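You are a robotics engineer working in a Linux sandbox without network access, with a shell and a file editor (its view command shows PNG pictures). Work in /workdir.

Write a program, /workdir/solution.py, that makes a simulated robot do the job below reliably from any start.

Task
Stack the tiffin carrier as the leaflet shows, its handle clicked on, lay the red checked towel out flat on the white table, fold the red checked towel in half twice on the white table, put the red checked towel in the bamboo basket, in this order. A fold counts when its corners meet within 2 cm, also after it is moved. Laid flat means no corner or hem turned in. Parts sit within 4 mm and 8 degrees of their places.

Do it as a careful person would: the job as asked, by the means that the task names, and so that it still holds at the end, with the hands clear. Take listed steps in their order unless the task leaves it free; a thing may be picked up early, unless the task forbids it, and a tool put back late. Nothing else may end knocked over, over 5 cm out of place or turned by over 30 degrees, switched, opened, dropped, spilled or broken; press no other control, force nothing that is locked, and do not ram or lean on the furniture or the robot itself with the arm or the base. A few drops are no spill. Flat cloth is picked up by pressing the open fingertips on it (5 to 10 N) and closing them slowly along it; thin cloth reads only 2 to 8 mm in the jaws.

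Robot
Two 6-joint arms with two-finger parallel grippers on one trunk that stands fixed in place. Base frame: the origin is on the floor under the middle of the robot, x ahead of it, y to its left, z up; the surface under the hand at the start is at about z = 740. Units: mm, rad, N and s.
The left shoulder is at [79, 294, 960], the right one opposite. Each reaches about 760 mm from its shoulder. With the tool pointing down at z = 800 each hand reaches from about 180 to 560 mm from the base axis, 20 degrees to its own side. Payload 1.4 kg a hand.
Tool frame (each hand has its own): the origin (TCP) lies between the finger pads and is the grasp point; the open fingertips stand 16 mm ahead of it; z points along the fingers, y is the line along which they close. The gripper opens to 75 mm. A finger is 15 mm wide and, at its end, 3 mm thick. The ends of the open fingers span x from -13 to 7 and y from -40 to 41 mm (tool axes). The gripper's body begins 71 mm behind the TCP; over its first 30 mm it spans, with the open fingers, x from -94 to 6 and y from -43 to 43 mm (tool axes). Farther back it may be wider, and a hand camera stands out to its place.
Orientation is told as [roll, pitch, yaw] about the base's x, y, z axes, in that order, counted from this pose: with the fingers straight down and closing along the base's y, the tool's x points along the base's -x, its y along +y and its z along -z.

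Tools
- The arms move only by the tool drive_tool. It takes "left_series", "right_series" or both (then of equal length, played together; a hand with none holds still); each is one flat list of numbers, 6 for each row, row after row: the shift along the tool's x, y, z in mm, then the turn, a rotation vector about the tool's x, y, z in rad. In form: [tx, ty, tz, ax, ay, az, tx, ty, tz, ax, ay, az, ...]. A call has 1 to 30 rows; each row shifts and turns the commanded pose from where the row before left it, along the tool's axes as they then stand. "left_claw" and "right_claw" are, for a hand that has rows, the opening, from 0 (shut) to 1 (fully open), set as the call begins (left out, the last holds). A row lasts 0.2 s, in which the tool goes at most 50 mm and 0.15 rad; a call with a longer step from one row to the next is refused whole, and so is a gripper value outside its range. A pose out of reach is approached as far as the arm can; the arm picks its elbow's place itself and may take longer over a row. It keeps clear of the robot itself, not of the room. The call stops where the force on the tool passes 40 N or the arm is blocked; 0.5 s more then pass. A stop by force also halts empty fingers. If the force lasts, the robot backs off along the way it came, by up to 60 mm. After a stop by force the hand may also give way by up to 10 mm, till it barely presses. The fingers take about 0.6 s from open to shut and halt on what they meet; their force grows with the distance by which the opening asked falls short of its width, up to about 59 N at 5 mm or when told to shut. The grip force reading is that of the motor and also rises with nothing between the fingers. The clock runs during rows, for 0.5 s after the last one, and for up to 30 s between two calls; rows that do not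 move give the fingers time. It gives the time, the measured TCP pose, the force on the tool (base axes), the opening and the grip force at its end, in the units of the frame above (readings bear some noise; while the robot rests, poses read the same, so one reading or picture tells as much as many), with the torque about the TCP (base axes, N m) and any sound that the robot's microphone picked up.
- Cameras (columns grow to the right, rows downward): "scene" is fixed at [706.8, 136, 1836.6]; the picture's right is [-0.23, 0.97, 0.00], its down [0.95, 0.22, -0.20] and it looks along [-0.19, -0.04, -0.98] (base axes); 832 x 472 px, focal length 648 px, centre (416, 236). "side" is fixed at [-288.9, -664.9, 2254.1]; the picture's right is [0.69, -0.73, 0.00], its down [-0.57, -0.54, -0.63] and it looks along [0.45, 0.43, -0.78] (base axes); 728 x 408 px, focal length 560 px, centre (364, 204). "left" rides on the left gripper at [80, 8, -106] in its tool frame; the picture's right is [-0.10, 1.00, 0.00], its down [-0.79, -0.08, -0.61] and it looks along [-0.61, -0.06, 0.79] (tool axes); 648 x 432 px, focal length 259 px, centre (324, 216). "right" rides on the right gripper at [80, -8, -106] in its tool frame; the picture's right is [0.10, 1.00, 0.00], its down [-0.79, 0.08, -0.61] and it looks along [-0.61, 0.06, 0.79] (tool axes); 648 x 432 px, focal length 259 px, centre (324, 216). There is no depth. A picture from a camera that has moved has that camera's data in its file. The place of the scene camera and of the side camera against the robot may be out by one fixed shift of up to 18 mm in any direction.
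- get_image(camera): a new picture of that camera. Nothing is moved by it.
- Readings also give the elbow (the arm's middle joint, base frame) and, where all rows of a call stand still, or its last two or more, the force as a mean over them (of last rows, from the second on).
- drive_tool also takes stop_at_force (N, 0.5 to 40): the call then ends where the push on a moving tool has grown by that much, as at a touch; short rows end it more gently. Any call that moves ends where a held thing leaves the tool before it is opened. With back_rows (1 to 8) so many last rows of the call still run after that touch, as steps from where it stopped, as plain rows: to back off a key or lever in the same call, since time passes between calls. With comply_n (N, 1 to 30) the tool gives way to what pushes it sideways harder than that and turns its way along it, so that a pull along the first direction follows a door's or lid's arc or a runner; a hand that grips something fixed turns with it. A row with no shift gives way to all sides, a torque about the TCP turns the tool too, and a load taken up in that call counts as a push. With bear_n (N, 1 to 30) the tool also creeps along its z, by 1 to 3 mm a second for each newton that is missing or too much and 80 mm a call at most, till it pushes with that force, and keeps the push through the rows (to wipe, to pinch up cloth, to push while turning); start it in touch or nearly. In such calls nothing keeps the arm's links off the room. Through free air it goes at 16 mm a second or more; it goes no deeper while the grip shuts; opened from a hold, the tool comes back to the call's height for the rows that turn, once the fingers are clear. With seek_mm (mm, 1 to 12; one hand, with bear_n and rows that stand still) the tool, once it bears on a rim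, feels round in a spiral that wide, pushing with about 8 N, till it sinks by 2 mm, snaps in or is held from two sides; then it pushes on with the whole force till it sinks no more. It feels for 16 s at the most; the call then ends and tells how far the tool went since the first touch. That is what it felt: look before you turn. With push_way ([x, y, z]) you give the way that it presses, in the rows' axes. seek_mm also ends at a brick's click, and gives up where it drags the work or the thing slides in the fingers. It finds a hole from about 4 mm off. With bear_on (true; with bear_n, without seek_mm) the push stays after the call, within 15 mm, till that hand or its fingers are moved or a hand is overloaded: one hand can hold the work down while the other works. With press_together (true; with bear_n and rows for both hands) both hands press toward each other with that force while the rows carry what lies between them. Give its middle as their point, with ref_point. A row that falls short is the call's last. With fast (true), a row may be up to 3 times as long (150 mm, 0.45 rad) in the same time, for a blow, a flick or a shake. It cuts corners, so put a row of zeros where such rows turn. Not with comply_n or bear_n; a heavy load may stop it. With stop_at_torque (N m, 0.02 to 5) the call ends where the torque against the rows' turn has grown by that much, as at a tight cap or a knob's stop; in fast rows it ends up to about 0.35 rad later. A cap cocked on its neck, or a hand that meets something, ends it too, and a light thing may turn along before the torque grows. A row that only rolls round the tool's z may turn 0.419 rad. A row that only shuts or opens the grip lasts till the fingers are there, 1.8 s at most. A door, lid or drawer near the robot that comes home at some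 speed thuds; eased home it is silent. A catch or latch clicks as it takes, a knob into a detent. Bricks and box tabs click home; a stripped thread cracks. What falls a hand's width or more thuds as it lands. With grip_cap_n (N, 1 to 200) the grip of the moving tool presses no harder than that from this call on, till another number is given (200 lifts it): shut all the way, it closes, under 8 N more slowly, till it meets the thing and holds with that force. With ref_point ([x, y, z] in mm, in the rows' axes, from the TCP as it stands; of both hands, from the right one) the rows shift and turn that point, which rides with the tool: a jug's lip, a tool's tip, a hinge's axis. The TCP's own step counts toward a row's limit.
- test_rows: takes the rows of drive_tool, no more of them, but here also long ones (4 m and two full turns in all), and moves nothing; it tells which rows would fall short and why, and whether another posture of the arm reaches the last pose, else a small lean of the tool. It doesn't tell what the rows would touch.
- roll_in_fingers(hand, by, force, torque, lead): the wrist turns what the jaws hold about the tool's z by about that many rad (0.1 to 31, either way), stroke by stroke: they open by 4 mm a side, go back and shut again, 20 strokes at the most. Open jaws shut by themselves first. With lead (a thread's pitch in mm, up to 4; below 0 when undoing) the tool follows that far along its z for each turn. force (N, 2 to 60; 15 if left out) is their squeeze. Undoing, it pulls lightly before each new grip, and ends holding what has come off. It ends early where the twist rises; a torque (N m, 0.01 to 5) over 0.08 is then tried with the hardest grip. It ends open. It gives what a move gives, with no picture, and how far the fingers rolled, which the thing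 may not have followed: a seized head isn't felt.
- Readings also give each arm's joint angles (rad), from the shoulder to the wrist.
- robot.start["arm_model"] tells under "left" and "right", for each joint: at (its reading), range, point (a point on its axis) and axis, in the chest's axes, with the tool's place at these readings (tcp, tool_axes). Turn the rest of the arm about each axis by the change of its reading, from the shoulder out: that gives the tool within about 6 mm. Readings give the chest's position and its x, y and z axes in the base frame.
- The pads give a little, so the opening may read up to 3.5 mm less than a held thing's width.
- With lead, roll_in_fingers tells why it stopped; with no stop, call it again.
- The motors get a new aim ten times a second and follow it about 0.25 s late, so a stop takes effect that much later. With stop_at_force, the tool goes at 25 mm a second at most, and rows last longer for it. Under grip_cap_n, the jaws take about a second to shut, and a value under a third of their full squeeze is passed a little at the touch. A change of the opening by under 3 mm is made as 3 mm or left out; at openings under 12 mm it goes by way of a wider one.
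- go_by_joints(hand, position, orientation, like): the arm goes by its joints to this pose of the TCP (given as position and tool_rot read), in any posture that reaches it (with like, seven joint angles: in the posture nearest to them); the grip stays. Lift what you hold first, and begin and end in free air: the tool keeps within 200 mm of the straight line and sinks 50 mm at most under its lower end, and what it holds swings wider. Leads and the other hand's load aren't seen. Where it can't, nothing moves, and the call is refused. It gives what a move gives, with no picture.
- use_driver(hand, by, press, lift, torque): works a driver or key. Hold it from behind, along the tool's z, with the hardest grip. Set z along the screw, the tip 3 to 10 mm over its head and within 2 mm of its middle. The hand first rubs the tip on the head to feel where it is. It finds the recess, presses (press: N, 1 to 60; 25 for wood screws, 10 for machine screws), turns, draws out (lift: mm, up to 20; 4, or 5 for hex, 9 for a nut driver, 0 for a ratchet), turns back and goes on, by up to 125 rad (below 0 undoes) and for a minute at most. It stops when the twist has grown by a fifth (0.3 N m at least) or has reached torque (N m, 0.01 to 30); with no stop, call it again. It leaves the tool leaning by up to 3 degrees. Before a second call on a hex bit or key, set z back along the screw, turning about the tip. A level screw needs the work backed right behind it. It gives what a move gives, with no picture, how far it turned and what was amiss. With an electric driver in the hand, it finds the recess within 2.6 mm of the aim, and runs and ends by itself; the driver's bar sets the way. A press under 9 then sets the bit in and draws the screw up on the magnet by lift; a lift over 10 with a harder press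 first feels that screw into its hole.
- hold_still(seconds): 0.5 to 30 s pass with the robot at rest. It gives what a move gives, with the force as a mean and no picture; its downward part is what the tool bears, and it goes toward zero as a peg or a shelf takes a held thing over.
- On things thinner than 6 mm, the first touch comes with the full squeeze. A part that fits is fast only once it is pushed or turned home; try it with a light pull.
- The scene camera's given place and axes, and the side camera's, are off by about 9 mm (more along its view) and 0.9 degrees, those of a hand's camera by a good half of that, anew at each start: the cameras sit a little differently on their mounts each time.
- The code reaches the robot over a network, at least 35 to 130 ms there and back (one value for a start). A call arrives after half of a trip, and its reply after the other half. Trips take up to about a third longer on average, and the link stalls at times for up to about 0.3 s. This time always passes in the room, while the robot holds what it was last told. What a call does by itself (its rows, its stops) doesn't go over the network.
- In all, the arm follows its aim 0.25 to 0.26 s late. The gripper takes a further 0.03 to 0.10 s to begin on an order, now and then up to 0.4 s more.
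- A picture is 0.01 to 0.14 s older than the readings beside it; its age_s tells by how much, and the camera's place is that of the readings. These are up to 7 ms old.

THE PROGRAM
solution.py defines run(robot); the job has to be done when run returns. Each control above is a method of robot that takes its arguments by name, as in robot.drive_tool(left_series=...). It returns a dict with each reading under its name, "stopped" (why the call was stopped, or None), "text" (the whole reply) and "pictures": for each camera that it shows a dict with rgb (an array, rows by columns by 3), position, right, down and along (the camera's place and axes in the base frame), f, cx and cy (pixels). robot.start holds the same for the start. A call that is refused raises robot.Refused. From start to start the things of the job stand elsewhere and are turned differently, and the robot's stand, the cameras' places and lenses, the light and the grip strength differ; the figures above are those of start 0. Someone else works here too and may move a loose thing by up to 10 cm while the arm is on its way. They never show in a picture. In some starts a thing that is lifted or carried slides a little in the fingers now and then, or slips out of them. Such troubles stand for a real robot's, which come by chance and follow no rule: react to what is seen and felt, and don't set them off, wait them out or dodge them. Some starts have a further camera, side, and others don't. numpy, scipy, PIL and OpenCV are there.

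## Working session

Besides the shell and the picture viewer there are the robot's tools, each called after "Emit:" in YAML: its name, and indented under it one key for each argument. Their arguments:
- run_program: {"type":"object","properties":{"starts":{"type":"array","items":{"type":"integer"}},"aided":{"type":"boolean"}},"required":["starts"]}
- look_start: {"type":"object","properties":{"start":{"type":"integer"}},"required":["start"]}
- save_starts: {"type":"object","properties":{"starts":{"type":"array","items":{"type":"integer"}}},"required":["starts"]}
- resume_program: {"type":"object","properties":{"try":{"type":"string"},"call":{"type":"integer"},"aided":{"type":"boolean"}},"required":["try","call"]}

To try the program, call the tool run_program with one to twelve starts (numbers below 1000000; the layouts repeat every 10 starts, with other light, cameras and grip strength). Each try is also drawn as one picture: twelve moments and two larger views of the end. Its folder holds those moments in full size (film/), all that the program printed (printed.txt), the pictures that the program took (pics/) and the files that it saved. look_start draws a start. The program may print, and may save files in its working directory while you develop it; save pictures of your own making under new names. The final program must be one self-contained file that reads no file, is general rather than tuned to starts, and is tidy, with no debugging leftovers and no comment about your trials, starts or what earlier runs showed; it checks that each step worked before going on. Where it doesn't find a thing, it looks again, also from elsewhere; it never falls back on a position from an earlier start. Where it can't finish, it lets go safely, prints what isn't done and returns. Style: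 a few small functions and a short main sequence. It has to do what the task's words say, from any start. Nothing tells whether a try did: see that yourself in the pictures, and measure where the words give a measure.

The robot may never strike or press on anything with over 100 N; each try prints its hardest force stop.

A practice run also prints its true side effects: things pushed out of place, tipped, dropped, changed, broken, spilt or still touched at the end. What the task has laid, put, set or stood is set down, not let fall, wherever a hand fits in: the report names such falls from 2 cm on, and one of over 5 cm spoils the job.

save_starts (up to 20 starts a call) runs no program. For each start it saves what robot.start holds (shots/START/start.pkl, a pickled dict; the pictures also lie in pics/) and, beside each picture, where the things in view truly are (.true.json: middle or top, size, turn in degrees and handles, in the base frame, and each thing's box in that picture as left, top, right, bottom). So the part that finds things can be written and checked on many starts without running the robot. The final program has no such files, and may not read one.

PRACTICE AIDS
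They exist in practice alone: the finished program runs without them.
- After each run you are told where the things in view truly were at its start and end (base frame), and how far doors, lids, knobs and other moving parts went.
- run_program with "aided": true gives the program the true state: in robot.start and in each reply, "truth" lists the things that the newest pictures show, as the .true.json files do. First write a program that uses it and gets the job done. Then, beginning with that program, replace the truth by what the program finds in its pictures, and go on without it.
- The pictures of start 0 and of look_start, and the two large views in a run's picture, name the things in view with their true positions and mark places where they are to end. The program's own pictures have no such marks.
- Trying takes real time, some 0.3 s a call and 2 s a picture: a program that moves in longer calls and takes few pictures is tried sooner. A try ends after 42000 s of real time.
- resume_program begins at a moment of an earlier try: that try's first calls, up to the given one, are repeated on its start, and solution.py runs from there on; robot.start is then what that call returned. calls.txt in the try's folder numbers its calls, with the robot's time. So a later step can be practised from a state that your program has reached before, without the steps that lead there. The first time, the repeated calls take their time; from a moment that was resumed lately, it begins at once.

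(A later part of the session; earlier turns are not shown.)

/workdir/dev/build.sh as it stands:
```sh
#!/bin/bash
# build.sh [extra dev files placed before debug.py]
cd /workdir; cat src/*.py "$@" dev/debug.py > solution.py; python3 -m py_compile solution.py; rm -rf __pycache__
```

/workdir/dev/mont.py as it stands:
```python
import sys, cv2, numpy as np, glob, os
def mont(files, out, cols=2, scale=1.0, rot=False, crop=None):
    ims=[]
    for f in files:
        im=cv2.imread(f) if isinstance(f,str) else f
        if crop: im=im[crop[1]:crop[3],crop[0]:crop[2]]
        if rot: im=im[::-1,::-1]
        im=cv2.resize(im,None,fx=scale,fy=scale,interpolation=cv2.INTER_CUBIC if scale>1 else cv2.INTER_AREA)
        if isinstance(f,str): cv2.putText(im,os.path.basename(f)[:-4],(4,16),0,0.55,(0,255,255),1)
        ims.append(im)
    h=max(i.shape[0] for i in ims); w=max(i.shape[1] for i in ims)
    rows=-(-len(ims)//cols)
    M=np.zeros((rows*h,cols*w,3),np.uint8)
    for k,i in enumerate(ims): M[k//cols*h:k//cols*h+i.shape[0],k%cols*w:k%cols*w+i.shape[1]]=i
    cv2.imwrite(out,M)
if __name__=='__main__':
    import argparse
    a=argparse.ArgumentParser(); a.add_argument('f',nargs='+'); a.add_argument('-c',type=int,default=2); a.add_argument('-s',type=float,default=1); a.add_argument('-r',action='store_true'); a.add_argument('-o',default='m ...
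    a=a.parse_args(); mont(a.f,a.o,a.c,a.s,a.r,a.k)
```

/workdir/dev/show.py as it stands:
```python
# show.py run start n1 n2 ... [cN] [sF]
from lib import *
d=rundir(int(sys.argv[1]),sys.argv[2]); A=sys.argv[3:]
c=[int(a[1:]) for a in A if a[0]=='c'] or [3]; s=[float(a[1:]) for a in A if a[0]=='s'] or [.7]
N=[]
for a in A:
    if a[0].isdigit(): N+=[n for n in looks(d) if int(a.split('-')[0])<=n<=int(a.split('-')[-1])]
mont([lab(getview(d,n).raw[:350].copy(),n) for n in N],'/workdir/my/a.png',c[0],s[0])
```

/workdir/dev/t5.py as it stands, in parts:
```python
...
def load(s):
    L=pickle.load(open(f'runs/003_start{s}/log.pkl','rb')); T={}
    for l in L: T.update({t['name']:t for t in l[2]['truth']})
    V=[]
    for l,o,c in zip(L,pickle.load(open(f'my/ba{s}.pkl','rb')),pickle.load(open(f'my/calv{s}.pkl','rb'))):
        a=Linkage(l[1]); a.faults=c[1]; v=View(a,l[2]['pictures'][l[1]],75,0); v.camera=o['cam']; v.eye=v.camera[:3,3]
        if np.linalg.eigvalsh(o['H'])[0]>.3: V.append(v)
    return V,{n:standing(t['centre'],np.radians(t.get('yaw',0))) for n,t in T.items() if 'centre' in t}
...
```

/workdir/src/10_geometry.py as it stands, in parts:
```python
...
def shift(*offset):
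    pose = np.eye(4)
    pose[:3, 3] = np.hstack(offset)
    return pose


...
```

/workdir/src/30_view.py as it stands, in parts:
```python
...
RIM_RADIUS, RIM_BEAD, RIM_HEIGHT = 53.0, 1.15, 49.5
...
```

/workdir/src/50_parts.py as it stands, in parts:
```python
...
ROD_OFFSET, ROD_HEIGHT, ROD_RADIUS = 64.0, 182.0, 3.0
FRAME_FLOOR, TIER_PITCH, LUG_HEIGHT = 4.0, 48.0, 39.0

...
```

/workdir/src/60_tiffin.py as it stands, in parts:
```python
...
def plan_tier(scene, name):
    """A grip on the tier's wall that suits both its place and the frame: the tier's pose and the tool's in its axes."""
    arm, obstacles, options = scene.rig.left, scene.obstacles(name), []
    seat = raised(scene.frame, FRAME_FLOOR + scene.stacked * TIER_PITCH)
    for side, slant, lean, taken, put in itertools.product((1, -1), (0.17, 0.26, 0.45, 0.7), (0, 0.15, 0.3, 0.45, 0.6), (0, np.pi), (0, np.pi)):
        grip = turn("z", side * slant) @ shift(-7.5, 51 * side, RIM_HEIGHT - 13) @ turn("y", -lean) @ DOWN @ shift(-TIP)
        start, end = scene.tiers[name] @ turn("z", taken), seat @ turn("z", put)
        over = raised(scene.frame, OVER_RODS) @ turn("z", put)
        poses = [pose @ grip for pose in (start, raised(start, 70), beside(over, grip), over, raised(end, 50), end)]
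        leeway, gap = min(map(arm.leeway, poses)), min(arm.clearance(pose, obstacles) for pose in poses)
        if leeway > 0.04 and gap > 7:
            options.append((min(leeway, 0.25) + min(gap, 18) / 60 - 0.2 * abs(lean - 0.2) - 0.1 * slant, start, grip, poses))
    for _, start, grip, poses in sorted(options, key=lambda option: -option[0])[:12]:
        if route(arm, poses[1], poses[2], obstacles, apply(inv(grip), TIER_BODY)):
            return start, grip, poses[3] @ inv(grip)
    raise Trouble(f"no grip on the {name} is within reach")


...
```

View /workdir/my/a.png

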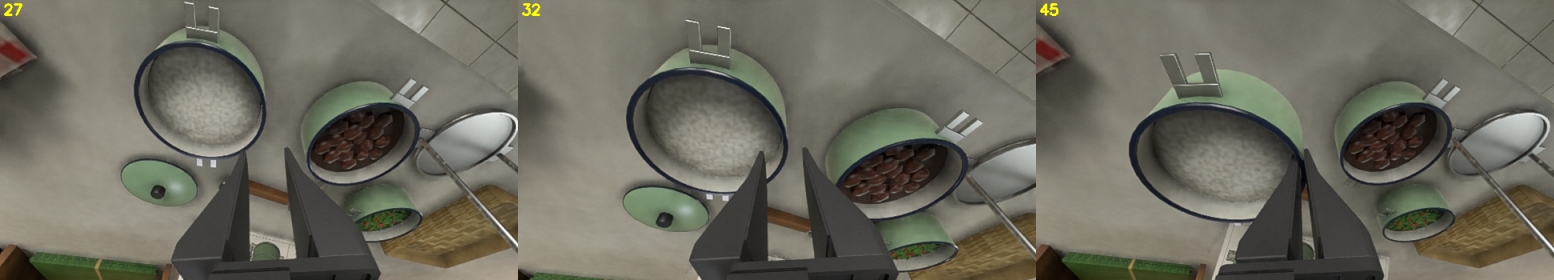

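```bash
cd /workdir && python3 - <<'E'
p='src/60_tiffin.py'; s=open(p).read()
s=s.replace('''shift(-7.5, 51 * side, RIM_HEIGHT - 13)''','''shift(11 * lean - 7, 51 * side, RIM_HEIGHT - 13)''')
open(p,'w').write(s)
E
dev/build.sh
```

```text
(no output)
```

Emit:
run_program:
  starts: [0,4]
  aided: true

```text
start 0: the program ran to its end; ended at 154 s after 137 calls; force stops 0; side effects: none; picture: runs/007_start0/film.png
truly, at the start (base frame, mm): tiffin frame middle [387.0, 261.0, 831.0], turned 100.0 degrees; rice tier middle [437.0, -59.0, 766.0], turned -166.0 degrees; rendang tier middle [420.0, 98.0, 766.0], turned 180.0 degrees; green bean tier middle [529.0, 249.0, 766.0], turned -93.0 degrees; tiffin lid middle [610.0, -94.0, 753.0], turned -92.0 degrees; tiffin handle middle [571.0, 60.0, 749.0], turned -96.0 degrees; red checked towel middle [499.0, -306.0, 760.0], its own corners [[603.0, -285.0, 746.0], [523.0, -346.0, 741.0], [386.0, -354.0, 741.0], [516.0, -252.0, 784.0]], 20% lying open; white table top [737.0, 240.0, 740.0], turned -90.0 degrees; towel basket top [535.0, 496.0, 744.0], turned -93.0 degrees; bamboo basket middle [535.0, 496.0, 757.0], turned -93.0 degrees
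truly, at the end (base frame, mm): tiffin frame middle [386.0, 261.0, 831.0], turned 99.0 degrees; rice tier middle [385.0, 261.0, 770.0], turned 99.0 degrees; rendang tier middle [386.0, 260.0, 816.0], turned -80.0 degrees; green bean tier middle [386.0, 261.0, 862.0], turned -80.0 degrees; tiffin lid middle [610.0, -94.0, 753.0], turned -92.0 degrees; tiffin handle middle [571.0, 60.0, 749.0], turned -96.0 degrees; red checked towel middle [499.0, -306.0, 760.0], its own corners [[603.0, -285.0, 746.0], [523.0, -346.0, 741.0], [386.0, -354.0, 741.0], [516.0, -252.0, 784.0]], 20% lying open; white table top [737.0, 240.0, 740.0], turned -90.0 degrees; towel basket top [535.0, 496.0, 744.0], turned -93.0 degrees; bamboo basket middle [535.0, 496.0, 757.0], turned -93.0 degrees; leaflet middle [805.0, 174.0, 873.0], turned -96.0 degrees

start 4: the program ran to its end; ended at 158 s after 145 calls; force stops 0; side effects: none; picture: runs/007_start4/film.png
truly, at the start (base frame, mm): tiffin frame middle [370.0, 300.0, 831.0], turned -90.0 degrees; rice tier middle [385.0, -10.0, 766.0], turned 180.0 degrees; rendang tier middle [397.0, 132.0, 766.0], turned 3.0 degrees; green bean tier middle [536.0, 322.0, 766.0], turned 177.0 degrees; tiffin lid middle [546.0, -29.0, 753.0], turned 178.0 degrees; tiffin handle middle [515.0, 167.0, 749.0], turned -86.0 degrees; red checked towel middle [442.0, -256.0, 762.0], its own corners [[532.0, -211.0, 754.0], [478.0, -286.0, 741.0], [331.0, -328.0, 741.0], [457.0, -193.0, 746.0]], 20% lying open; white table top [687.0, 290.0, 740.0], turned -90.0 degrees; towel basket top [441.0, 542.0, 744.0], turned -107.0 degrees; bamboo basket middle [441.0, 542.0, 757.0], turned -107.0 degrees
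truly, at the end (base frame, mm): tiffin frame middle [370.0, 300.0, 831.0], turned -91.0 degrees; rice tier middle [370.0, 299.0, 770.0], turned -92.0 degrees; rendang tier middle [370.0, 301.0, 816.0], turned 89.0 degrees; green bean tier middle [369.0, 301.0, 862.0], turned -91.0 degrees; tiffin lid middle [546.0, -29.0, 753.0], turned 178.0 degrees; tiffin handle middle [515.0, 167.0, 749.0], turned -86.0 degrees; red checked towel middle [442.0, -256.0, 762.0], its own corners [[532.0, -211.0, 754.0], [478.0, -286.0, 741.0], [331.0, -328.0, 741.0], [457.0, -193.0, 746.0]], 20% lying open; white table top [687.0, 290.0, 740.0], turned -90.0 degrees; towel basket top [441.0, 542.0, 744.0], turned -107.0 degrees; bamboo basket middle [441.0, 542.0, 757.0], turned -107.0 degrees; leaflet middle [808.0, 268.0, 873.0], turned -90.0 degrees
```

```bash
cd /workdir && sed -n '/^survey/,$p' runs/007_start0/log.txt | grep -v '^   look' | head -62
```

```text
survey <391.4 258.1 740.0 | y99.4 p0.0 r0.0> <439.4 -61.8 740.0 | y13.0 p0.0 r0.0> <422.9 95.6 740.0 | y179.5 p0.0 r0.0> <533.2 245.8 740.0 | y86.5 p0.0 r0.0>
   . 26 l t42 n5 <411.3 -18.1 846.7 | y27.6 p-9.0 r0.7> F [-3.9,3.2,-0.5] op 25.90
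   . 28 l t44 n3 <413.2 -22.4 803.6 | y28.5 p-8.8 r-0.9> F [-3.3,2.5,-0.6] op 25.90
   . 29 l t44 n1 <409.9 -19.7 801.6 | y28.2 p-8.4 r0.1> F [-2.8,1.5,0.2] op 25.90
   . 31 l t46 n2 <411.3 -19.7 777.7 | y28.3 p-8.5 r-0.2> F [0.6,-0.1,0.4] op 25.90
   . 32 l t46 n1 <411.6 -18.9 777.4 | y27.8 p-8.7 r-0.1> F [-0.6,0.4,1.6] op 25.90
   . 33 l t48 n3 <411.9 -18.0 777.6 | y27.9 p-8.9 r0.2> F [0.7,-0.4,3.9] op 2.30
      TRUE rice tier ([440,-59,766],-163,0)
   . 34 l t49 n5 <405.5 -10.4 826.6 | y27.5 p-7.7 r2.7> F [0.7,-1.6,-3.8] op 2.30
      TRUE rice tier ([433,-51,811],-163,3)
   . 35 l t50 n1 <411.0 -15.8 847.5 | y27.8 p-8.6 r0.2> F [-2.3,2.1,-5.1] op 2.30
      TRUE rice tier ([439,-56,834],-163,0)
nominal <-15.8 48.6 53.1 | y14.9 p-8.6 r0.0>
      TRUE rice tier ([439,-56,835],-163,1)
held <-14.8 49.4 53.5 | y10.5 p-9.3 r-0.1>
   cal left [-0.7,0.3,0.1,-2.0,1.5,0.7] [-4.0,0.4,3.9] [-4.2,-1.1,-0.8] 0.9s 31321333
   . 37 l t55 n13 <337.1 231.4 975.6 | y-70.1 p-11.3 r1.1> F [1.1,-0.7,-2.8] op 2.20
      TRUE rice tier ([289,208,964],99,3)
held <-15.4 50.3 55.4 | y10.2 p-7.6 r-0.1>
frame <390.6 257.2 740.0 | y-80.6 p0.0 r0.0> 0.53
   . 39 l t57 n5 <435.7 280.1 978.2 | y-70.9 p-8.1 r-0.1> F [-4.8,-0.3,-5.3] op 2.20
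      TRUE rice tier ([388,259,966],98,1)
   . 40 l t58 n1 <437.6 283.5 979.0 | y-70.5 p-7.6 r-0.4> F [-0.9,-1.2,-3.8] op 2.20
      TRUE rice tier ([389,262,967],99,1)
held <-15.8 50.5 56.6 | y10.0 p-7.3 r0.4>
frame <389.1 258.0 740.0 | y-80.1 p0.0 r0.0> 0.51
   . 42 l t59 n2 <436.0 285.4 932.6 | y-70.2 p-7.2 r-0.1> F [3.5,-1.0,-1.0] op 2.20
      TRUE rice tier ([387,263,920],99,2)
   . 43 l t60 n1 <434.8 286.4 935.1 | y-69.7 p-7.2 r0.5> F [1.7,-0.1,-2.3] op 2.20
      TRUE rice tier ([386,264,923],99,2)
   . 44 l t61 n1 <434.6 285.8 934.9 | y-69.8 p-7.2 r0.4> F [0.8,0.0,-2.1] op 2.20
      TRUE rice tier ([386,264,922],99,2)
   . 45 l t62 n1 <434.9 285.5 934.8 | y-70.2 p-7.3 r0.4> F [-0.7,0.2,-3.2] op 2.20
   . 47 l t63 n2 <435.6 285.4 919.4 | y-70.3 p-7.4 r0.7> F [0.7,0.2,-2.7] op 2.20
      TRUE rice tier ([387,264,907],99,1)
down 135.00 <-0.3 0.6 139.1 | y-0.1 p-0.1 r0.3>
   . 48 l t64 n3 <435.0 283.7 899.2 | y-70.3 p-7.7 r0.7> F [-2.8,0.6,-4.0] op 2.20
      TRUE rice tier ([386,262,887],99,1)
down 118.00 <1.4 -0.3 118.9 | y-0.1 p-0.3 r0.4>
   . 49 l t66 n6 <434.9 284.4 844.9 | y-70.2 p-7.3 r0.4> F [0.0,0.1,-1.7] op 2.20
      TRUE tiffin frame ([387,261,831],99,0)
      TRUE rice tier ([386,262,833],99,1)
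down 65.00 <0.5 -0.5 64.8 | y-0.1 p-0.0 r0.0>
   . 50 l t68 n6 <435.0 284.1 792.7 | y-70.3 p-7.4 r0.3> F [1.2,0.2,-1.5] op 2.20
      TRUE tiffin frame ([386,261,831],99,0)
      TRUE rice tier ([385,262,780],99,1)
down 12.00 <0.7 -0.6 12.7 | y-0.2 p-0.1 r-0.0>
   . 51 l t69 n2 <434.9 284.6 782.9 | y-70.0 p-7.4 r0.4> F [0.1,0.0,0.6] op 2.30
      TRUE rice tier ([385,262,771],99,1)
down -1.00 <0.5 -0.4 2.8 | y0.2 p-0.0 r0.0>
   . 52 l t69 n1 <434.8 284.7 782.6 | y-70.0 p-7.3 r0.3> F [-1.2,0.2,2.7] op 2.30
down -1.00 <0.3 -0.5 2.6 | y0.1 p-0.0 r-0.1>
held <-15.5 50.3 56.2 | y9.8 p-7.5 r0.7>
   . 54 l t71 n3 <433.7 284.8 779.4 | y-70.0 p-7.1 r-0.1> F [-0.7,-0.2,2.3] op 14.30
      TRUE rice tier ([385,261,770],99,0)
   . 56 l t72 n3 <434.1 284.8 808.9 | y-70.0 p-7.1 r-0.0> F [-0.9,-0.5,-1.0] op 14.30
   . 57 l t73 n1 <436.0 285.0 814.0 | y-70.0 p-7.3 r0.7> F [0.8,-1.0,0.2] op 14.30
   . 58 l t75 n7 <433.9 285.5 983.7 | y-70.4 p-7.4 r0.7> F [0.2,0.3,-0.3] op 14.30
   . 60 l t79 n12 <463.1 63.0 849.9 | y-139.9 p-8.4 r0.6> F [1.2,-2.0,0.9] op 26.30
   . 61 l t80 n1 <457.9 60.4 843.5 | y-140.4 p-8.8 r-0.6> F [-5.6,4.0,-0.5] op 26.30
   . 62 l t80 n1 <458.8 58.9 844.6 | y-140.5 p-8.6 r-0.3> F [-1.5,0.7,-0.6] op 26.30
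   . 64 l t82 n3 <460.3 57.6 806.7 | y-140.6 p-8.4 r0.5> F [0.3,-0.7,0.8] op 26.30
```

```bash
cd /workdir && for s in 0 4; do grep -E '^(held|frame|nominal|real)' runs/007_start$s/log.txt; done; cd dev; python3 show.py 7 0 95-140 c4 s0.7
```

```text
nominal <-15.8 48.6 53.1 | y14.9 p-8.6 r0.0>
held <-14.8 49.4 53.5 | y10.5 p-9.3 r-0.1>
held <-15.4 50.3 55.4 | y10.2 p-7.6 r-0.1>
frame <390.6 257.2 740.0 | y-80.6 p0.0 r0.0> 0.53
held <-15.8 50.5 56.6 | y10.0 p-7.3 r0.4>
frame <389.1 258.0 740.0 | y-80.1 p0.0 r0.0> 0.51
held <-15.5 50.3 56.2 | y9.8 p-7.5 r0.7>
nominal <-35.0 37.2 53.1 | y40.1 p-8.6 r0.0>
held <-36.3 37.3 54.1 | y37.9 p-9.4 r1.0>
held <-34.2 39.3 54.8 | y34.8 p-6.6 r1.5>
frame <390.1 258.0 740.0 | y-81.5 p0.0 r0.0> 1.11
held <-34.0 39.1 53.9 | y35.1 p-6.7 r1.1>
frame <389.8 257.8 740.0 | y-81.0 p0.0 r0.0> 0.88
held <-33.9 39.3 54.0 | y34.6 p-6.7 r1.3>
nominal <-36.3 36.1 53.1 | y40.1 p-25.8 r0.0>
held <-36.8 37.4 53.6 | y37.5 p-25.7 r0.5>
held <-36.6 37.5 53.4 | y37.4 p-25.6 r0.2>
frame <387.9 258.1 740.0 | y-80.1 p0.0 r0.0> 0.88
held <-35.9 38.1 53.2 | y36.8 p-25.7 r0.2>
frame <389.6 257.4 740.0 | y-81.3 p0.0 r0.0> 0.70
held <-35.8 38.1 53.4 | y36.5 p-25.7 r0.3>
real 212.98
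nominal <-15.8 -48.6 53.1 | y-14.9 p-8.6 r0.0>
held <-17.2 -49.3 53.8 | y-13.9 p-8.5 r-1.0>
held <-17.8 -49.2 55.6 | y-13.5 p-8.7 r-2.0>
frame <363.4 297.7 740.0 | y89.6 p0.0 r0.0> 0.71
held <-17.9 -49.0 55.0 | y-14.1 p-9.0 r-1.8>
frame <363.0 297.8 740.0 | y89.3 p0.0 r0.0> 0.44
held <-17.5 -49.1 54.6 | y-13.0 p-9.4 r-2.2>
nominal <-25.5 -44.3 53.3 | y-25.8 p-17.2 r-0.0>
held <-27.1 -44.5 52.0 | y-26.7 p-17.6 r-0.5>
held <-26.7 -44.5 51.5 | y-26.6 p-17.8 r-0.1>
frame <364.1 299.9 740.0 | y90.3 p0.0 r0.0> 0.99
held <-26.7 -44.5 51.2 | y-26.7 p-17.8 r0.2>
frame <363.0 300.0 740.0 | y88.7 p0.0 r0.0> 0.63
held <-26.7 -44.4 51.1 | y-26.9 p-17.8 r0.3>
nominal <-35.6 -36.7 53.3 | y-40.1 p-17.2 r0.0>
held <-35.1 -39.2 51.6 | y-36.2 p-16.7 r0.6>
held <-34.8 -39.1 51.5 | y-36.6 p-16.8 r0.5>
frame <362.0 300.5 740.0 | y87.3 p0.0 r0.0> 1.04
held <-35.0 -39.0 51.7 | y-36.6 p-16.7 r0.3>
frame <362.3 300.1 740.0 | y89.1 p0.0 r0.0> 0.78
held <-35.3 -38.7 51.6 | y-36.7 p-16.1 r1.1>
real 211.30
```

View /workdir/my/a.png

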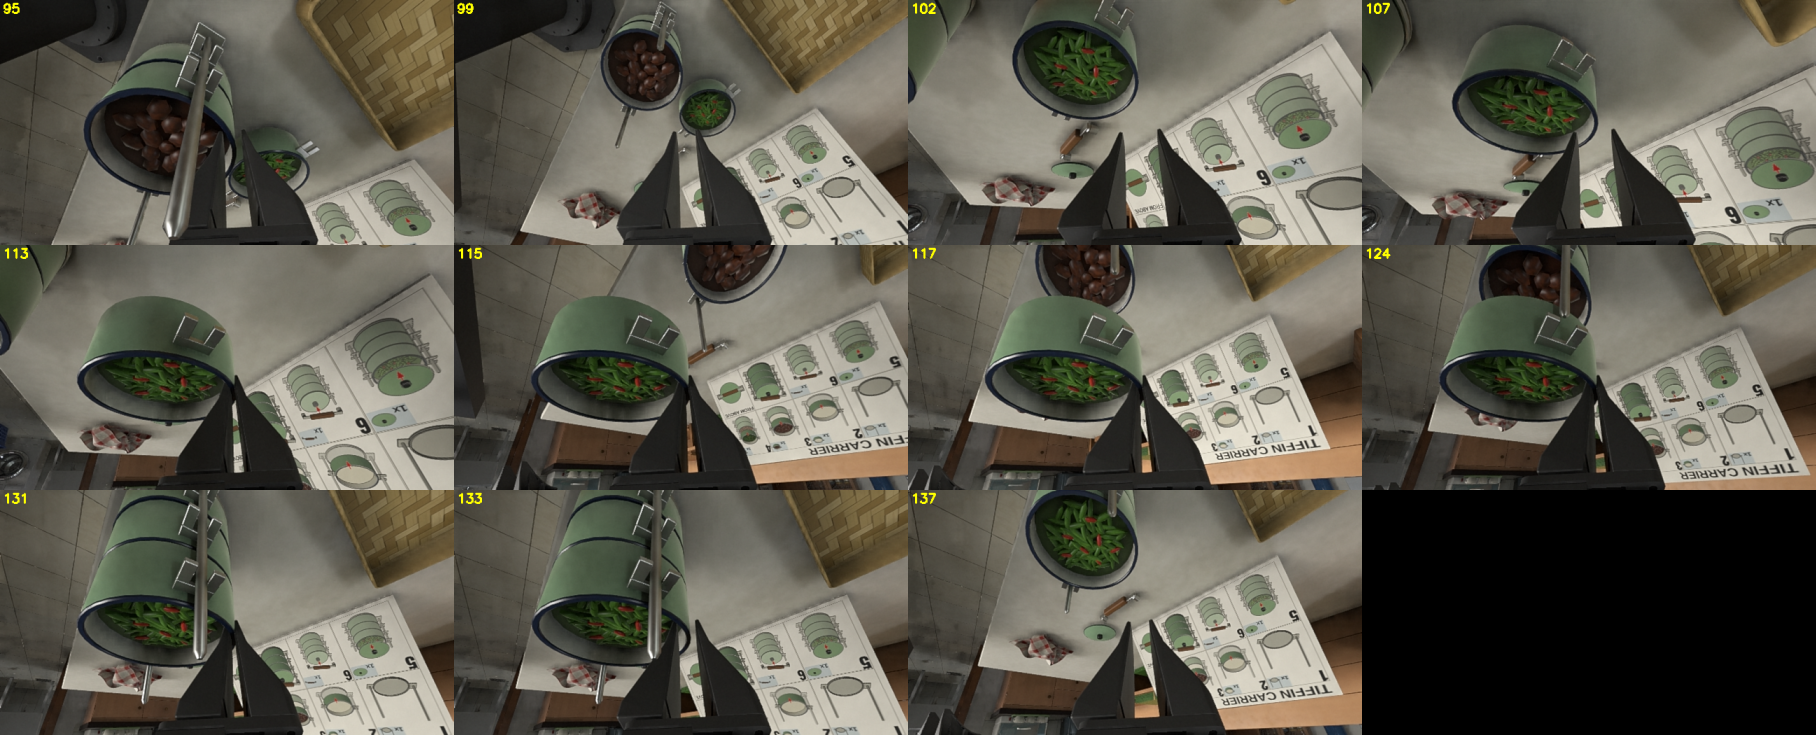

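```bash
cd /workdir
sed -i 's/4.0, 48.0, 39.0/4.0, 46.0, 39.0/' src/50_parts.py; ls runs/004_start2/pics | grep png | tr '\n' ' '
```

```text
000_left.png 000_right.png 000_scene.png 000_side.png 002_right.png 004_right.png 007_right.png 010_right.png 013_right.png 015_right.png 017_right.png 018_scene.png 019_side.png 022_left.png 031_right.png 032_scene.png 
```

View /workdir/runs/004_start2/film.png

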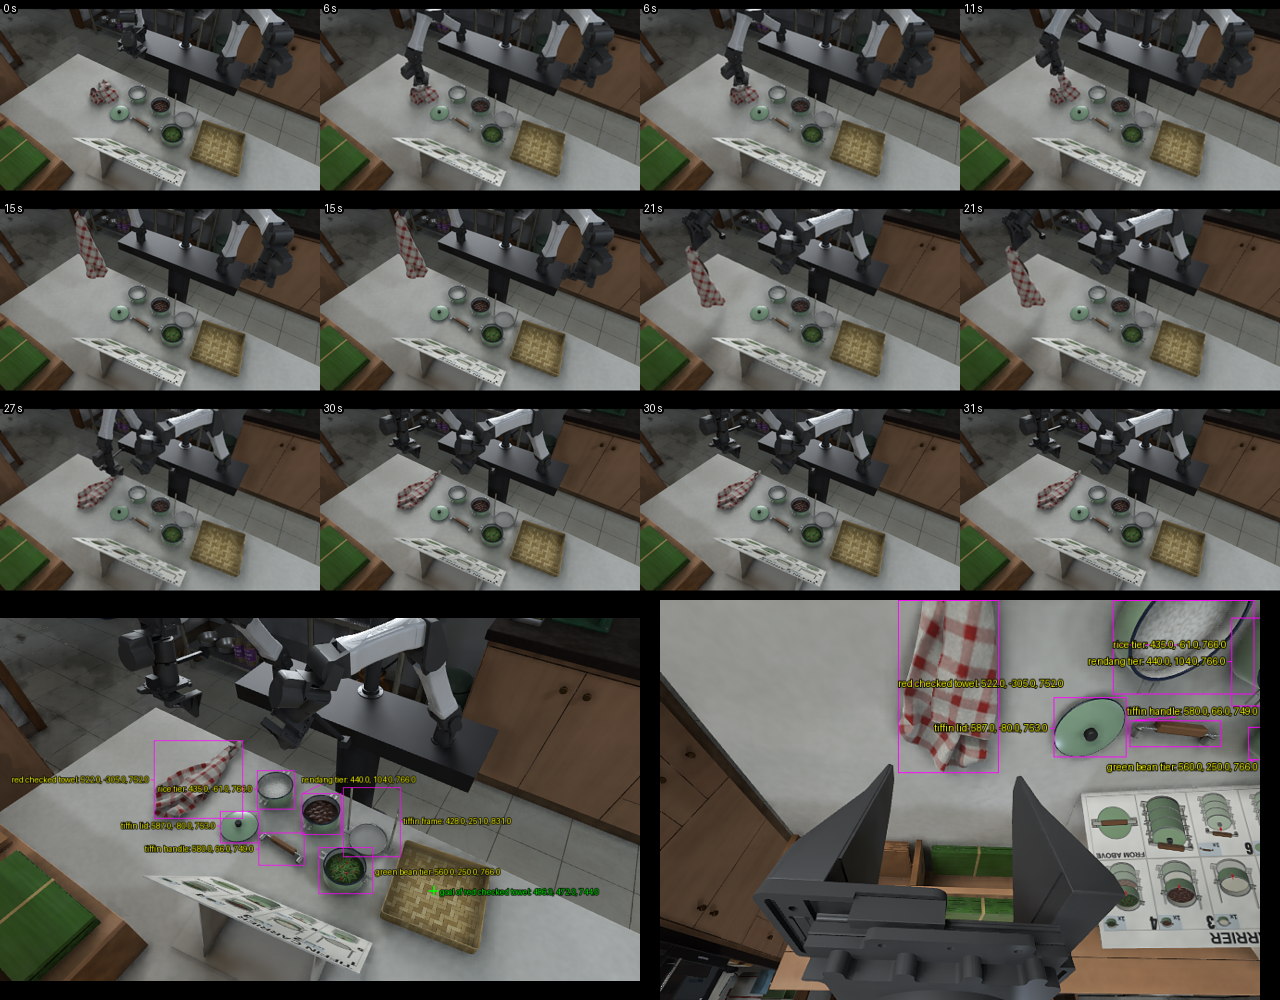

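```bash
cd /workdir && P=runs/004_start2/pics; python3 dev/mont.py $P/002_right.png $P/007_right.png $P/010_right.png $P/015_right.png $P/022_left.png $P/031_right.png -c 3 -s 1 -o my/a.png -k 0 0 648 350; grep -i -E "corner|open" runs/004_start2/log.txt | cut -c1-200 | tail -8; ls shots/0 shots/0/pics; cat shots/0/pics/*scene.true.json | python3 -c "
import json,sys
d=json.load(sys.stdin)
for t in (d if isinstance(d,list) else d['things']):
    if 'towel' in t['name'] or 'table' in t['name'] or 'leaflet' in t['name']: print(t)"
```

```text
shots/0:
pics
start.pkl

shots/0/pics:
000_left.json
000_left.png
000_left.true.json
000_right.json
000_right.png
000_right.true.json
000_scene.json
000_scene.png
000_scene.true.json
000_side.json
000_side.png
000_side.true.json
{'name': 'red checked towel', 'centre': [499.0, -306.0, 760.0], 'corners': [[603.0, -285.0, 746.0], [463.0, -205.0, 755.0], [386.0, -354.0, 741.0], [524.0, -396.0, 741.0]], 'top_z': 803.0, 'own_corners': [[603.0, -285.0, 746.0], [523.0, -346.0, 741.0], [386.0, -354.0, 741.0], [516.0, -252.0, 784.0]], 'lies_open': 0.2, 'box': [126, 122, 246, 249]}
{'name': 'white table', 'top': [737.0, 240.0, 740.0], 'size': [1900.0, 814.0], 'yaw': -90.0}
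{'name': 'towel basket', 'top': [535.0, 496.0, 744.0], 'size': [219.0, 219.0], 'yaw': -93.0}
```

View /workdir/my/a.png

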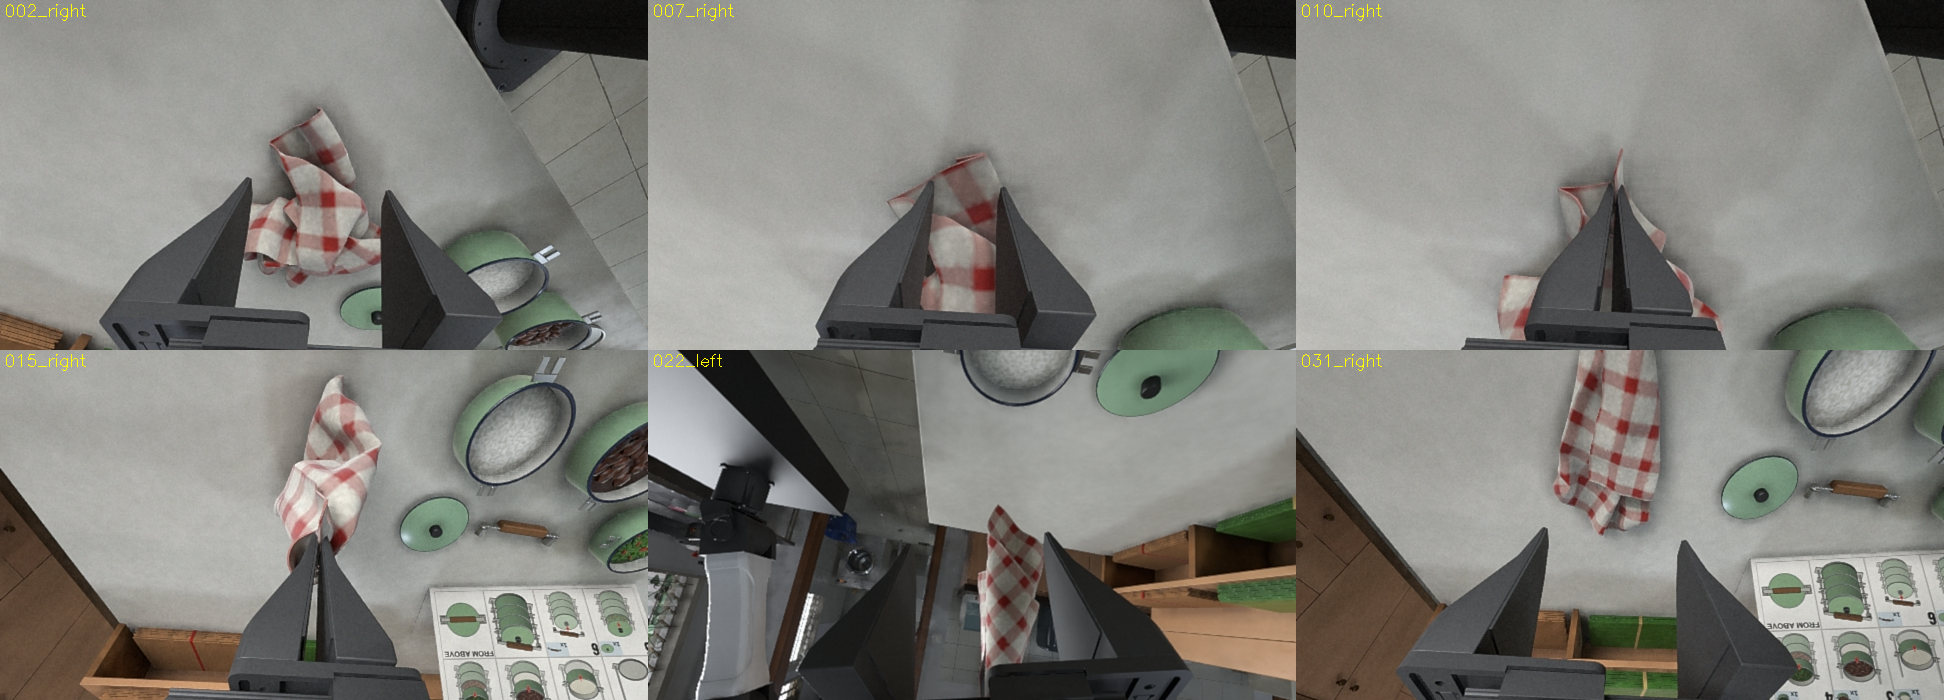

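```bash
cd /workdir && dev/build.sh
```

```text
(no output)
```

Emit:
run_program:
  starts: [1,2,3,5,6,7,8,9]
  aided: true

```text
start 1: the program ran to its end; ended at 35 s after 26 calls; force stops 0; side effects: none; picture: runs/008_start1/film.png
truly, at the start (base frame, mm): tiffin frame middle [420.0, 300.0, 831.0], turned -90.0 degrees; rice tier middle [429.0, -43.0, 766.0], turned -1.0 degrees; rendang tier middle [434.0, 124.0, 766.0], turned 140.0 degrees; green bean tier middle [560.0, 300.0, 766.0], turned -90.0 degrees; tiffin lid middle [602.0, -73.0, 753.0], turned -126.0 degrees; tiffin handle middle [563.0, 105.0, 749.0], turned -87.0 degrees; red checked towel middle [536.0, -263.0, 761.0], its own corners [[626.0, -210.0, 749.0], [569.0, -285.0, 741.0], [440.0, -346.0, 741.0], [552.0, -217.0, 772.0]], 20% lying open; white table top [737.0, 290.0, 740.0], turned -90.0 degrees; towel basket top [497.0, 543.0, 744.0], turned -96.0 degrees; bamboo basket middle [497.0, 543.0, 757.0], turned -96.0 degrees
truly, at the end (base frame, mm): tiffin frame middle [420.0, 300.0, 831.0], turned -90.0 degrees; rice tier middle [429.0, -43.0, 766.0], turned -1.0 degrees; rendang tier middle [434.0, 124.0, 766.0], turned 140.0 degrees; green bean tier middle [560.0, 300.0, 766.0], turned -90.0 degrees; tiffin lid middle [602.0, -73.0, 753.0], turned -126.0 degrees; tiffin handle middle [563.0, 105.0, 749.0], turned -87.0 degrees; red checked towel middle [536.0, -263.0, 761.0], its own corners [[626.0, -210.0, 749.0], [569.0, -285.0, 741.0], [440.0, -346.0, 741.0], [552.0, -217.0, 772.0]], 20% lying open; white table top [737.0, 290.0, 740.0], turned -90.0 degrees; towel basket top [497.0, 543.0, 744.0], turned -96.0 degrees
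           ~~~~~~~~~^^^^^^^^^^^^^
  File "solution.py", line 757, in plan_tier
    raise Trouble(f"no grip on the {name} is within reach")
<run_path>.Trouble: no grip on the rice tier is within reach

start 2: the program ran to its end; ended at 35 s after 25 calls; force stops 0; side effects: none; picture: runs/008_start2/film.png
truly, at the start (base frame, mm): tiffin frame middle [428.0, 251.0, 831.0], turned -90.0 degrees; rice tier middle [435.0, -61.0, 766.0], turned -174.0 degrees; rendang tier middle [440.0, 104.0, 766.0], turned 178.0 degrees; green bean tier middle [560.0, 250.0, 766.0], turned -90.0 degrees; tiffin lid middle [587.0, -80.0, 753.0], turned -93.0 degrees; tiffin handle middle [580.0, 66.0, 749.0], turned -93.0 degrees; red checked towel middle [528.0, -257.0, 761.0], its own corners [[620.0, -216.0, 749.0], [563.0, -285.0, 741.0], [431.0, -335.0, 741.0], [567.0, -179.0, 741.0]], 20% lying open; white table top [737.0, 240.0, 740.0], turned -90.0 degrees; towel basket top [486.0, 472.0, 744.0], turned -81.0 degrees; bamboo basket middle [486.0, 472.0, 757.0], turned -81.0 degrees
truly, at the end (base frame, mm): tiffin frame middle [428.0, 251.0, 831.0], turned -90.0 degrees; rice tier middle [435.0, -61.0, 766.0], turned -174.0 degrees; rendang tier middle [440.0, 104.0, 766.0], turned 178.0 degrees; green bean tier middle [560.0, 250.0, 766.0], turned -90.0 degrees; tiffin lid middle [587.0, -80.0, 753.0], turned -93.0 degrees; tiffin handle middle [580.0, 66.0, 749.0], turned -93.0 degrees; red checked towel middle [528.0, -257.0, 761.0], its own corners [[620.0, -216.0, 749.0], [563.0, -285.0, 741.0], [431.0, -335.0, 741.0], [567.0, -179.0, 741.0]], 20% lying open; white table top [737.0, 240.0, 740.0], turned -90.0 degrees; towel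 basket top [486.0, 472.0, 744.0], turned -81.0 degrees; leaflet middle [804.0, 200.0, 873.0], turned -81.0 degrees; bamboo basket middle [486.0, 472.0, 757.0], turned -81.0 degrees
           ~~~~~~~~~^^^^^^^^^^^^^
  File "solution.py", line 757, in plan_tier
    raise Trouble(f"no grip on the {name} is within reach")
<run_path>.Trouble: no grip on the rice tier is within reach

start 3: the program ran to its end; ended at 35 s after 25 calls; force stops 0; side effects: none; picture: runs/008_start3/film.png
truly, at the start (base frame, mm): tiffin frame middle [406.0, 300.0, 831.0], turned -87.0 degrees; rice tier middle [465.0, -51.0, 766.0], turned -87.0 degrees; rendang tier middle [434.0, 122.0, 766.0], turned 172.0 degrees; green bean tier middle [560.0, 300.0, 766.0], turned -90.0 degrees; tiffin lid middle [612.0, -50.0, 753.0], turned -156.0 degrees; tiffin handle middle [560.0, 119.0, 749.0], turned -102.0 degrees; red checked towel middle [473.0, -262.0, 759.0], its own corners [[576.0, -227.0, 747.0], [503.0, -283.0, 741.0], [353.0, -303.0, 741.0], [509.0, -189.0, 752.0]], 23% lying open; white table top [737.0, 290.0, 740.0], turned -90.0 degrees; towel basket top [479.0, 548.0, 744.0], turned -77.0 degrees; bamboo basket middle [479.0, 548.0, 757.0], turned -77.0 degrees
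truly, at the end (base frame, mm): tiffin frame middle [406.0, 300.0, 831.0], turned -87.0 degrees; rice tier middle [465.0, -51.0, 766.0], turned -87.0 degrees; rendang tier middle [434.0, 122.0, 766.0], turned 172.0 degrees; green bean tier middle [560.0, 300.0, 766.0], turned -90.0 degrees; tiffin lid middle [612.0, -50.0, 753.0], turned -156.0 degrees; tiffin handle middle [560.0, 119.0, 749.0], turned -102.0 degrees; red checked towel middle [473.0, -262.0, 759.0], its own corners [[576.0, -227.0, 747.0], [503.0, -283.0, 741.0], [353.0, -303.0, 741.0], [509.0, -189.0, 752.0]], 23% lying open; white table top [737.0, 290.0, 740.0], turned -90.0 degrees; towel basket top [479.0, 548.0, 744.0], turned -77.0 degrees; leaflet middle [794.0, 265.0, 873.0], turned -85.0 degrees
           ~~~~~~~~~^^^^^^^^^^^^^
  File "solution.py", line 757, in plan_tier
    raise Trouble(f"no grip on the {name} is within reach")
<run_path>.Trouble: no grip on the rice tier is within reach

start 5: the program ran to its end; ended at 78 s after 60 calls; force stops 0; side effects: tiffin rice is still touched; picture: runs/008_start5/film.png
truly, at the start (base frame, mm): tiffin frame middle [416.0, 352.0, 831.0], turned -90.0 degrees; rice tier middle [466.0, 29.0, 766.0], turned 1.0 degrees; rendang tier middle [439.0, 195.0, 766.0], turned 175.0 degrees; green bean tier middle [569.0, 353.0, 766.0], turned -97.0 degrees; tiffin lid middle [642.0, 22.0, 753.0], turned 119.0 degrees; tiffin handle middle [580.0, 185.0, 749.0], turned -99.0 degrees; red checked towel middle [466.0, -245.0, 760.0], its own corners [[522.0, -164.0, 751.0], [500.0, -269.0, 741.0], [382.0, -347.0, 741.0], [472.0, -179.0, 741.0]], 20% lying open; white table top [737.0, 340.0, 740.0], turned -90.0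 degrees; towel basket top [479.0, 593.0, 744.0], turned -92.0 degrees; bamboo basket middle [479.0, 593.0, 757.0], turned -92.0 degrees
truly, at the end (base frame, mm): tiffin frame middle [415.0, 342.0, 831.0], turned -87.0 degrees; rice tier middle [414.0, 338.0, 788.0], turned 93.0 degrees; rendang tier middle [439.0, 195.0, 766.0], turned 175.0 degrees; green bean tier middle [569.0, 353.0, 766.0], turned -97.0 degrees; tiffin lid middle [642.0, 22.0, 753.0], turned 119.0 degrees; tiffin handle middle [580.0, 185.0, 749.0], turned -99.0 degrees; red checked towel middle [466.0, -245.0, 760.0], its own corners [[522.0, -164.0, 751.0], [500.0, -269.0, 741.0], [382.0, -347.0, 741.0], [472.0, -179.0, 741.0]], 20% lying open; white table top [737.0, 340.0, 740.0], turned -90.0 degrees; towel basket top [479.0, 593.0, 744.0], turned -92.0 degrees; bamboo basket middle [479.0, 593.0, 757.0], turned -92.0 degrees; leaflet middle [872.0, 295.0, 873.0], turned -78.0 degrees
ok(), grip))
                 ~~~~~~~~~^^^^^^^^^^^^^^^^^^
  File "solution.py", line 794, in held_tier
    raise Trouble("the tier is not in the hand")
<run_path>.Trouble: the tier is not in the hand

start 6: the program ran to its end; ended at 162 s after 139 calls; force stops 0; side effects: none; picture: runs/008_start6/film.png
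truly, at the start (base frame, mm): tiffin frame middle [326.0, 352.0, 831.0], turned -95.0 degrees; rice tier middle [339.0, 7.0, 766.0], turned -149.0 degrees; rendang tier middle [348.0, 190.0, 766.0], turned -176.0 degrees; green bean tier middle [486.0, 340.0, 766.0], turned 1.0 degrees; tiffin lid middle [500.0, 25.0, 753.0], turned -90.0 degrees; tiffin handle middle [475.0, 195.0, 749.0], turned -85.0 degrees; red checked towel middle [387.0, -244.0, 758.0], its own corners [[505.0, -234.0, 748.0], [433.0, -285.0, 741.0], [258.0, -280.0, 741.0], [367.0, -119.0, 741.0]], 27% lying open; white table top [637.0, 340.0, 740.0], turned -90.0 degrees; towel basket top [391.0, 596.0, 744.0], turned -109.0 degrees; bamboo basket middle [391.0, 596.0, 757.0], turned -109.0 degrees
truly, at the end (base frame, mm): tiffin frame middle [326.0, 352.0, 831.0], turned -96.0 degrees; rice tier middle [326.0, 352.0, 770.0], turned -96.0 degrees; rendang tier middle [326.0, 352.0, 816.0], turned -96.0 degrees; green bean tier middle [327.0, 353.0, 862.0], turned 84.0 degrees; tiffin lid middle [500.0, 25.0, 753.0], turned -90.0 degrees; tiffin handle middle [475.0, 195.0, 749.0], turned -85.0 degrees; red checked towel middle [387.0, -244.0, 758.0], its own corners [[505.0, -234.0, 748.0], [433.0, -285.0, 741.0], [258.0, -280.0, 741.0], [367.0, -119.0, 741.0]], 27% lying open; white table top [637.0, 340.0, 740.0], turned -90.0 degrees; towel basket top [391.0, 596.0, 744.0], turned -109.0 degrees; bamboo basket middle [391.0, 596.0, 757.0], turned -109.0 degrees; leaflet middle [764.0, 318.0, 873.0], turned -85.0 degrees

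start 7: the program ran to its end; ended at 137 s after 123 calls; force stops 0; side effects: none; picture: runs/008_start7/film.png
truly, at the start (base frame, mm): tiffin frame middle [398.0, 264.0, 831.0], turned 178.0 degrees; rice tier middle [411.0, -41.0, 766.0], turned -170.0 degrees; rendang tier middle [420.0, 107.0, 766.0], turned -171.0 degrees; green bean tier middle [573.0, 303.0, 766.0], turned -81.0 degrees; tiffin lid middle [587.0, -45.0, 753.0], turned -84.0 degrees; tiffin handle middle [572.0, 103.0, 749.0], turned -108.0 degrees; red checked towel middle [567.0, -236.0, 762.0], its own corners [[655.0, -186.0, 747.0], [591.0, -258.0, 741.0], [456.0, -296.0, 741.0], [591.0, -181.0, 769.0]], 20% lying open; white table top [737.0, 290.0, 740.0], turned -90.0 degrees; towel basket top [452.0, 534.0, 744.0], turned -92.0 degrees; bamboo basket middle [452.0, 534.0, 757.0], turned -92.0 degrees
truly, at the end (base frame, mm): tiffin frame middle [412.0, 259.0, 831.0], turned -177.0 degrees; rice tier middle [411.0, 260.0, 770.0], turned -176.0 degrees; rendang tier middle [415.0, 261.0, 818.0], turned -176.0 degrees; green bean tier middle [412.0, 259.0, 864.0], turned 4.0 degrees; tiffin lid middle [587.0, -45.0, 753.0], turned -84.0 degrees; tiffin handle middle [572.0, 103.0, 749.0], turned -108.0 degrees; red checked towel middle [567.0, -236.0, 762.0], its own corners [[655.0, -186.0, 747.0], [591.0, -258.0, 741.0], [456.0, -296.0, 741.0], [591.0, -181.0, 769.0]], 20% lying open; white table top [737.0, 290.0, 740.0], turned -90.0 degrees; towel basket top [452.0, 534.0, 744.0], turned -92.0 degrees; bamboo basket middle [452.0, 534.0, 757.0], turned -92.0 degrees; leaflet middle [809.0, 247.0, 873.0], turned -102.0 degrees

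start 8: the program ran to its end; ended at 55 s after 39 calls; force stops 0; side effects: none; picture: runs/008_start8/film.png
truly, at the start (base frame, mm): tiffin frame middle [420.0, 350.0, 831.0], turned -90.0 degrees; rice tier middle [401.0, 11.0, 766.0], turned 113.0 degrees; rendang tier middle [413.0, 201.0, 766.0], turned 175.0 degrees; green bean tier middle [589.0, 351.0, 766.0], turned -97.0 degrees; tiffin lid middle [613.0, -6.0, 753.0], turned 4.0 degrees; tiffin handle middle [576.0, 161.0, 749.0], turned -82.0 degrees; red checked towel middle [498.0, -240.0, 765.0], its own corners [[575.0, -178.0, 751.0], [527.0, -248.0, 741.0], [424.0, -337.0, 741.0], [532.0, -185.0, 766.0]], 18% lying open; white table top [737.0, 340.0, 740.0], turned -90.0 degrees; towel basket top [479.0, 602.0, 744.0], turned -76.0 degrees
truly, at the end (base frame, mm): tiffin frame middle [420.0, 350.0, 831.0], turned -90.0 degrees; rice tier middle [391.0, 16.0, 766.0], turned 110.0 degrees; rendang tier middle [413.0, 201.0, 766.0], turned 175.0 degrees; green bean tier middle [589.0, 351.0, 766.0], turned -97.0 degrees; tiffin lid middle [613.0, -6.0, 753.0], turned 4.0 degrees; tiffin handle middle [576.0, 161.0, 749.0], turned -82.0 degrees; red checked towel middle [498.0, -240.0, 765.0], its own corners [[575.0, -178.0, 751.0], [527.0, -248.0, 741.0], [424.0, -337.0, 741.0], [532.0, -185.0, 766.0]], 18% lying open; white table top [737.0, 340.0, 740.0], turned -90.0 degrees; towel basket top [479.0, 602.0, 744.0], turned -76.0 degrees
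803, in stack_tier
    grip = held_tier(arm.look(), grip)
  File "solution.py", line 794, in held_tier
    raise Trouble("the tier is not in the hand")
<run_path>.Trouble: the tier is not in the hand

start 9: the program ran to its end; ended at 33 s after 26 calls; force stops 0; side effects: none; picture: runs/008_start9/film.png
truly, at the start (base frame, mm): tiffin frame middle [420.0, 250.0, 831.0], turned -90.0 degrees; rice tier middle [441.0, -83.0, 766.0], turned 21.0 degrees; rendang tier middle [404.0, 87.0, 766.0], turned 93.0 degrees; green bean tier middle [560.0, 250.0, 766.0], turned -90.0 degrees; tiffin lid middle [610.0, -94.0, 753.0], turned -95.0 degrees; tiffin handle middle [571.0, 71.0, 749.0], turned -92.0 degrees; red checked towel middle [569.0, -303.0, 762.0], its own corners [[670.0, -248.0, 750.0], [600.0, -325.0, 741.0], [478.0, -380.0, 741.0], [575.0, -252.0, 776.0]], 21% lying open; white table top [737.0, 240.0, 740.0], turned -90.0 degrees; towel basket top [465.0, 463.0, 744.0], turned -88.0 degrees; bamboo basket middle [465.0, 463.0, 757.0], turned -88.0 degrees
truly, at the end (base frame, mm): tiffin frame middle [420.0, 250.0, 831.0], turned -90.0 degrees; rice tier middle [441.0, -83.0, 766.0], turned 21.0 degrees; rendang tier middle [404.0, 87.0, 766.0], turned 93.0 degrees; green bean tier middle [560.0, 250.0, 766.0], turned -90.0 degrees; tiffin lid middle [610.0, -94.0, 753.0], turned -95.0 degrees; tiffin handle middle [571.0, 71.0, 749.0], turned -92.0 degrees; red checked towel middle [569.0, -303.0, 762.0], its own corners [[670.0, -248.0, 750.0], [600.0, -325.0, 741.0], [478.0, -380.0, 741.0], [575.0, -252.0, 776.0]], 21% lying open; white table top [737.0, 240.0, 740.0], turned -90.0 degrees; towel basket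 top [465.0, 463.0, 744.0], turned -88.0 degrees; bamboo basket middle [465.0, 463.0, 757.0], turned -88.0 degrees
           ~~~~~~~~~^^^^^^^^^^^^^
  File "solution.py", line 757, in plan_tier
    raise Trouble(f"no grip on the {name} is within reach")
<run_path>.Trouble: no grip on the rice tier is within reach
```

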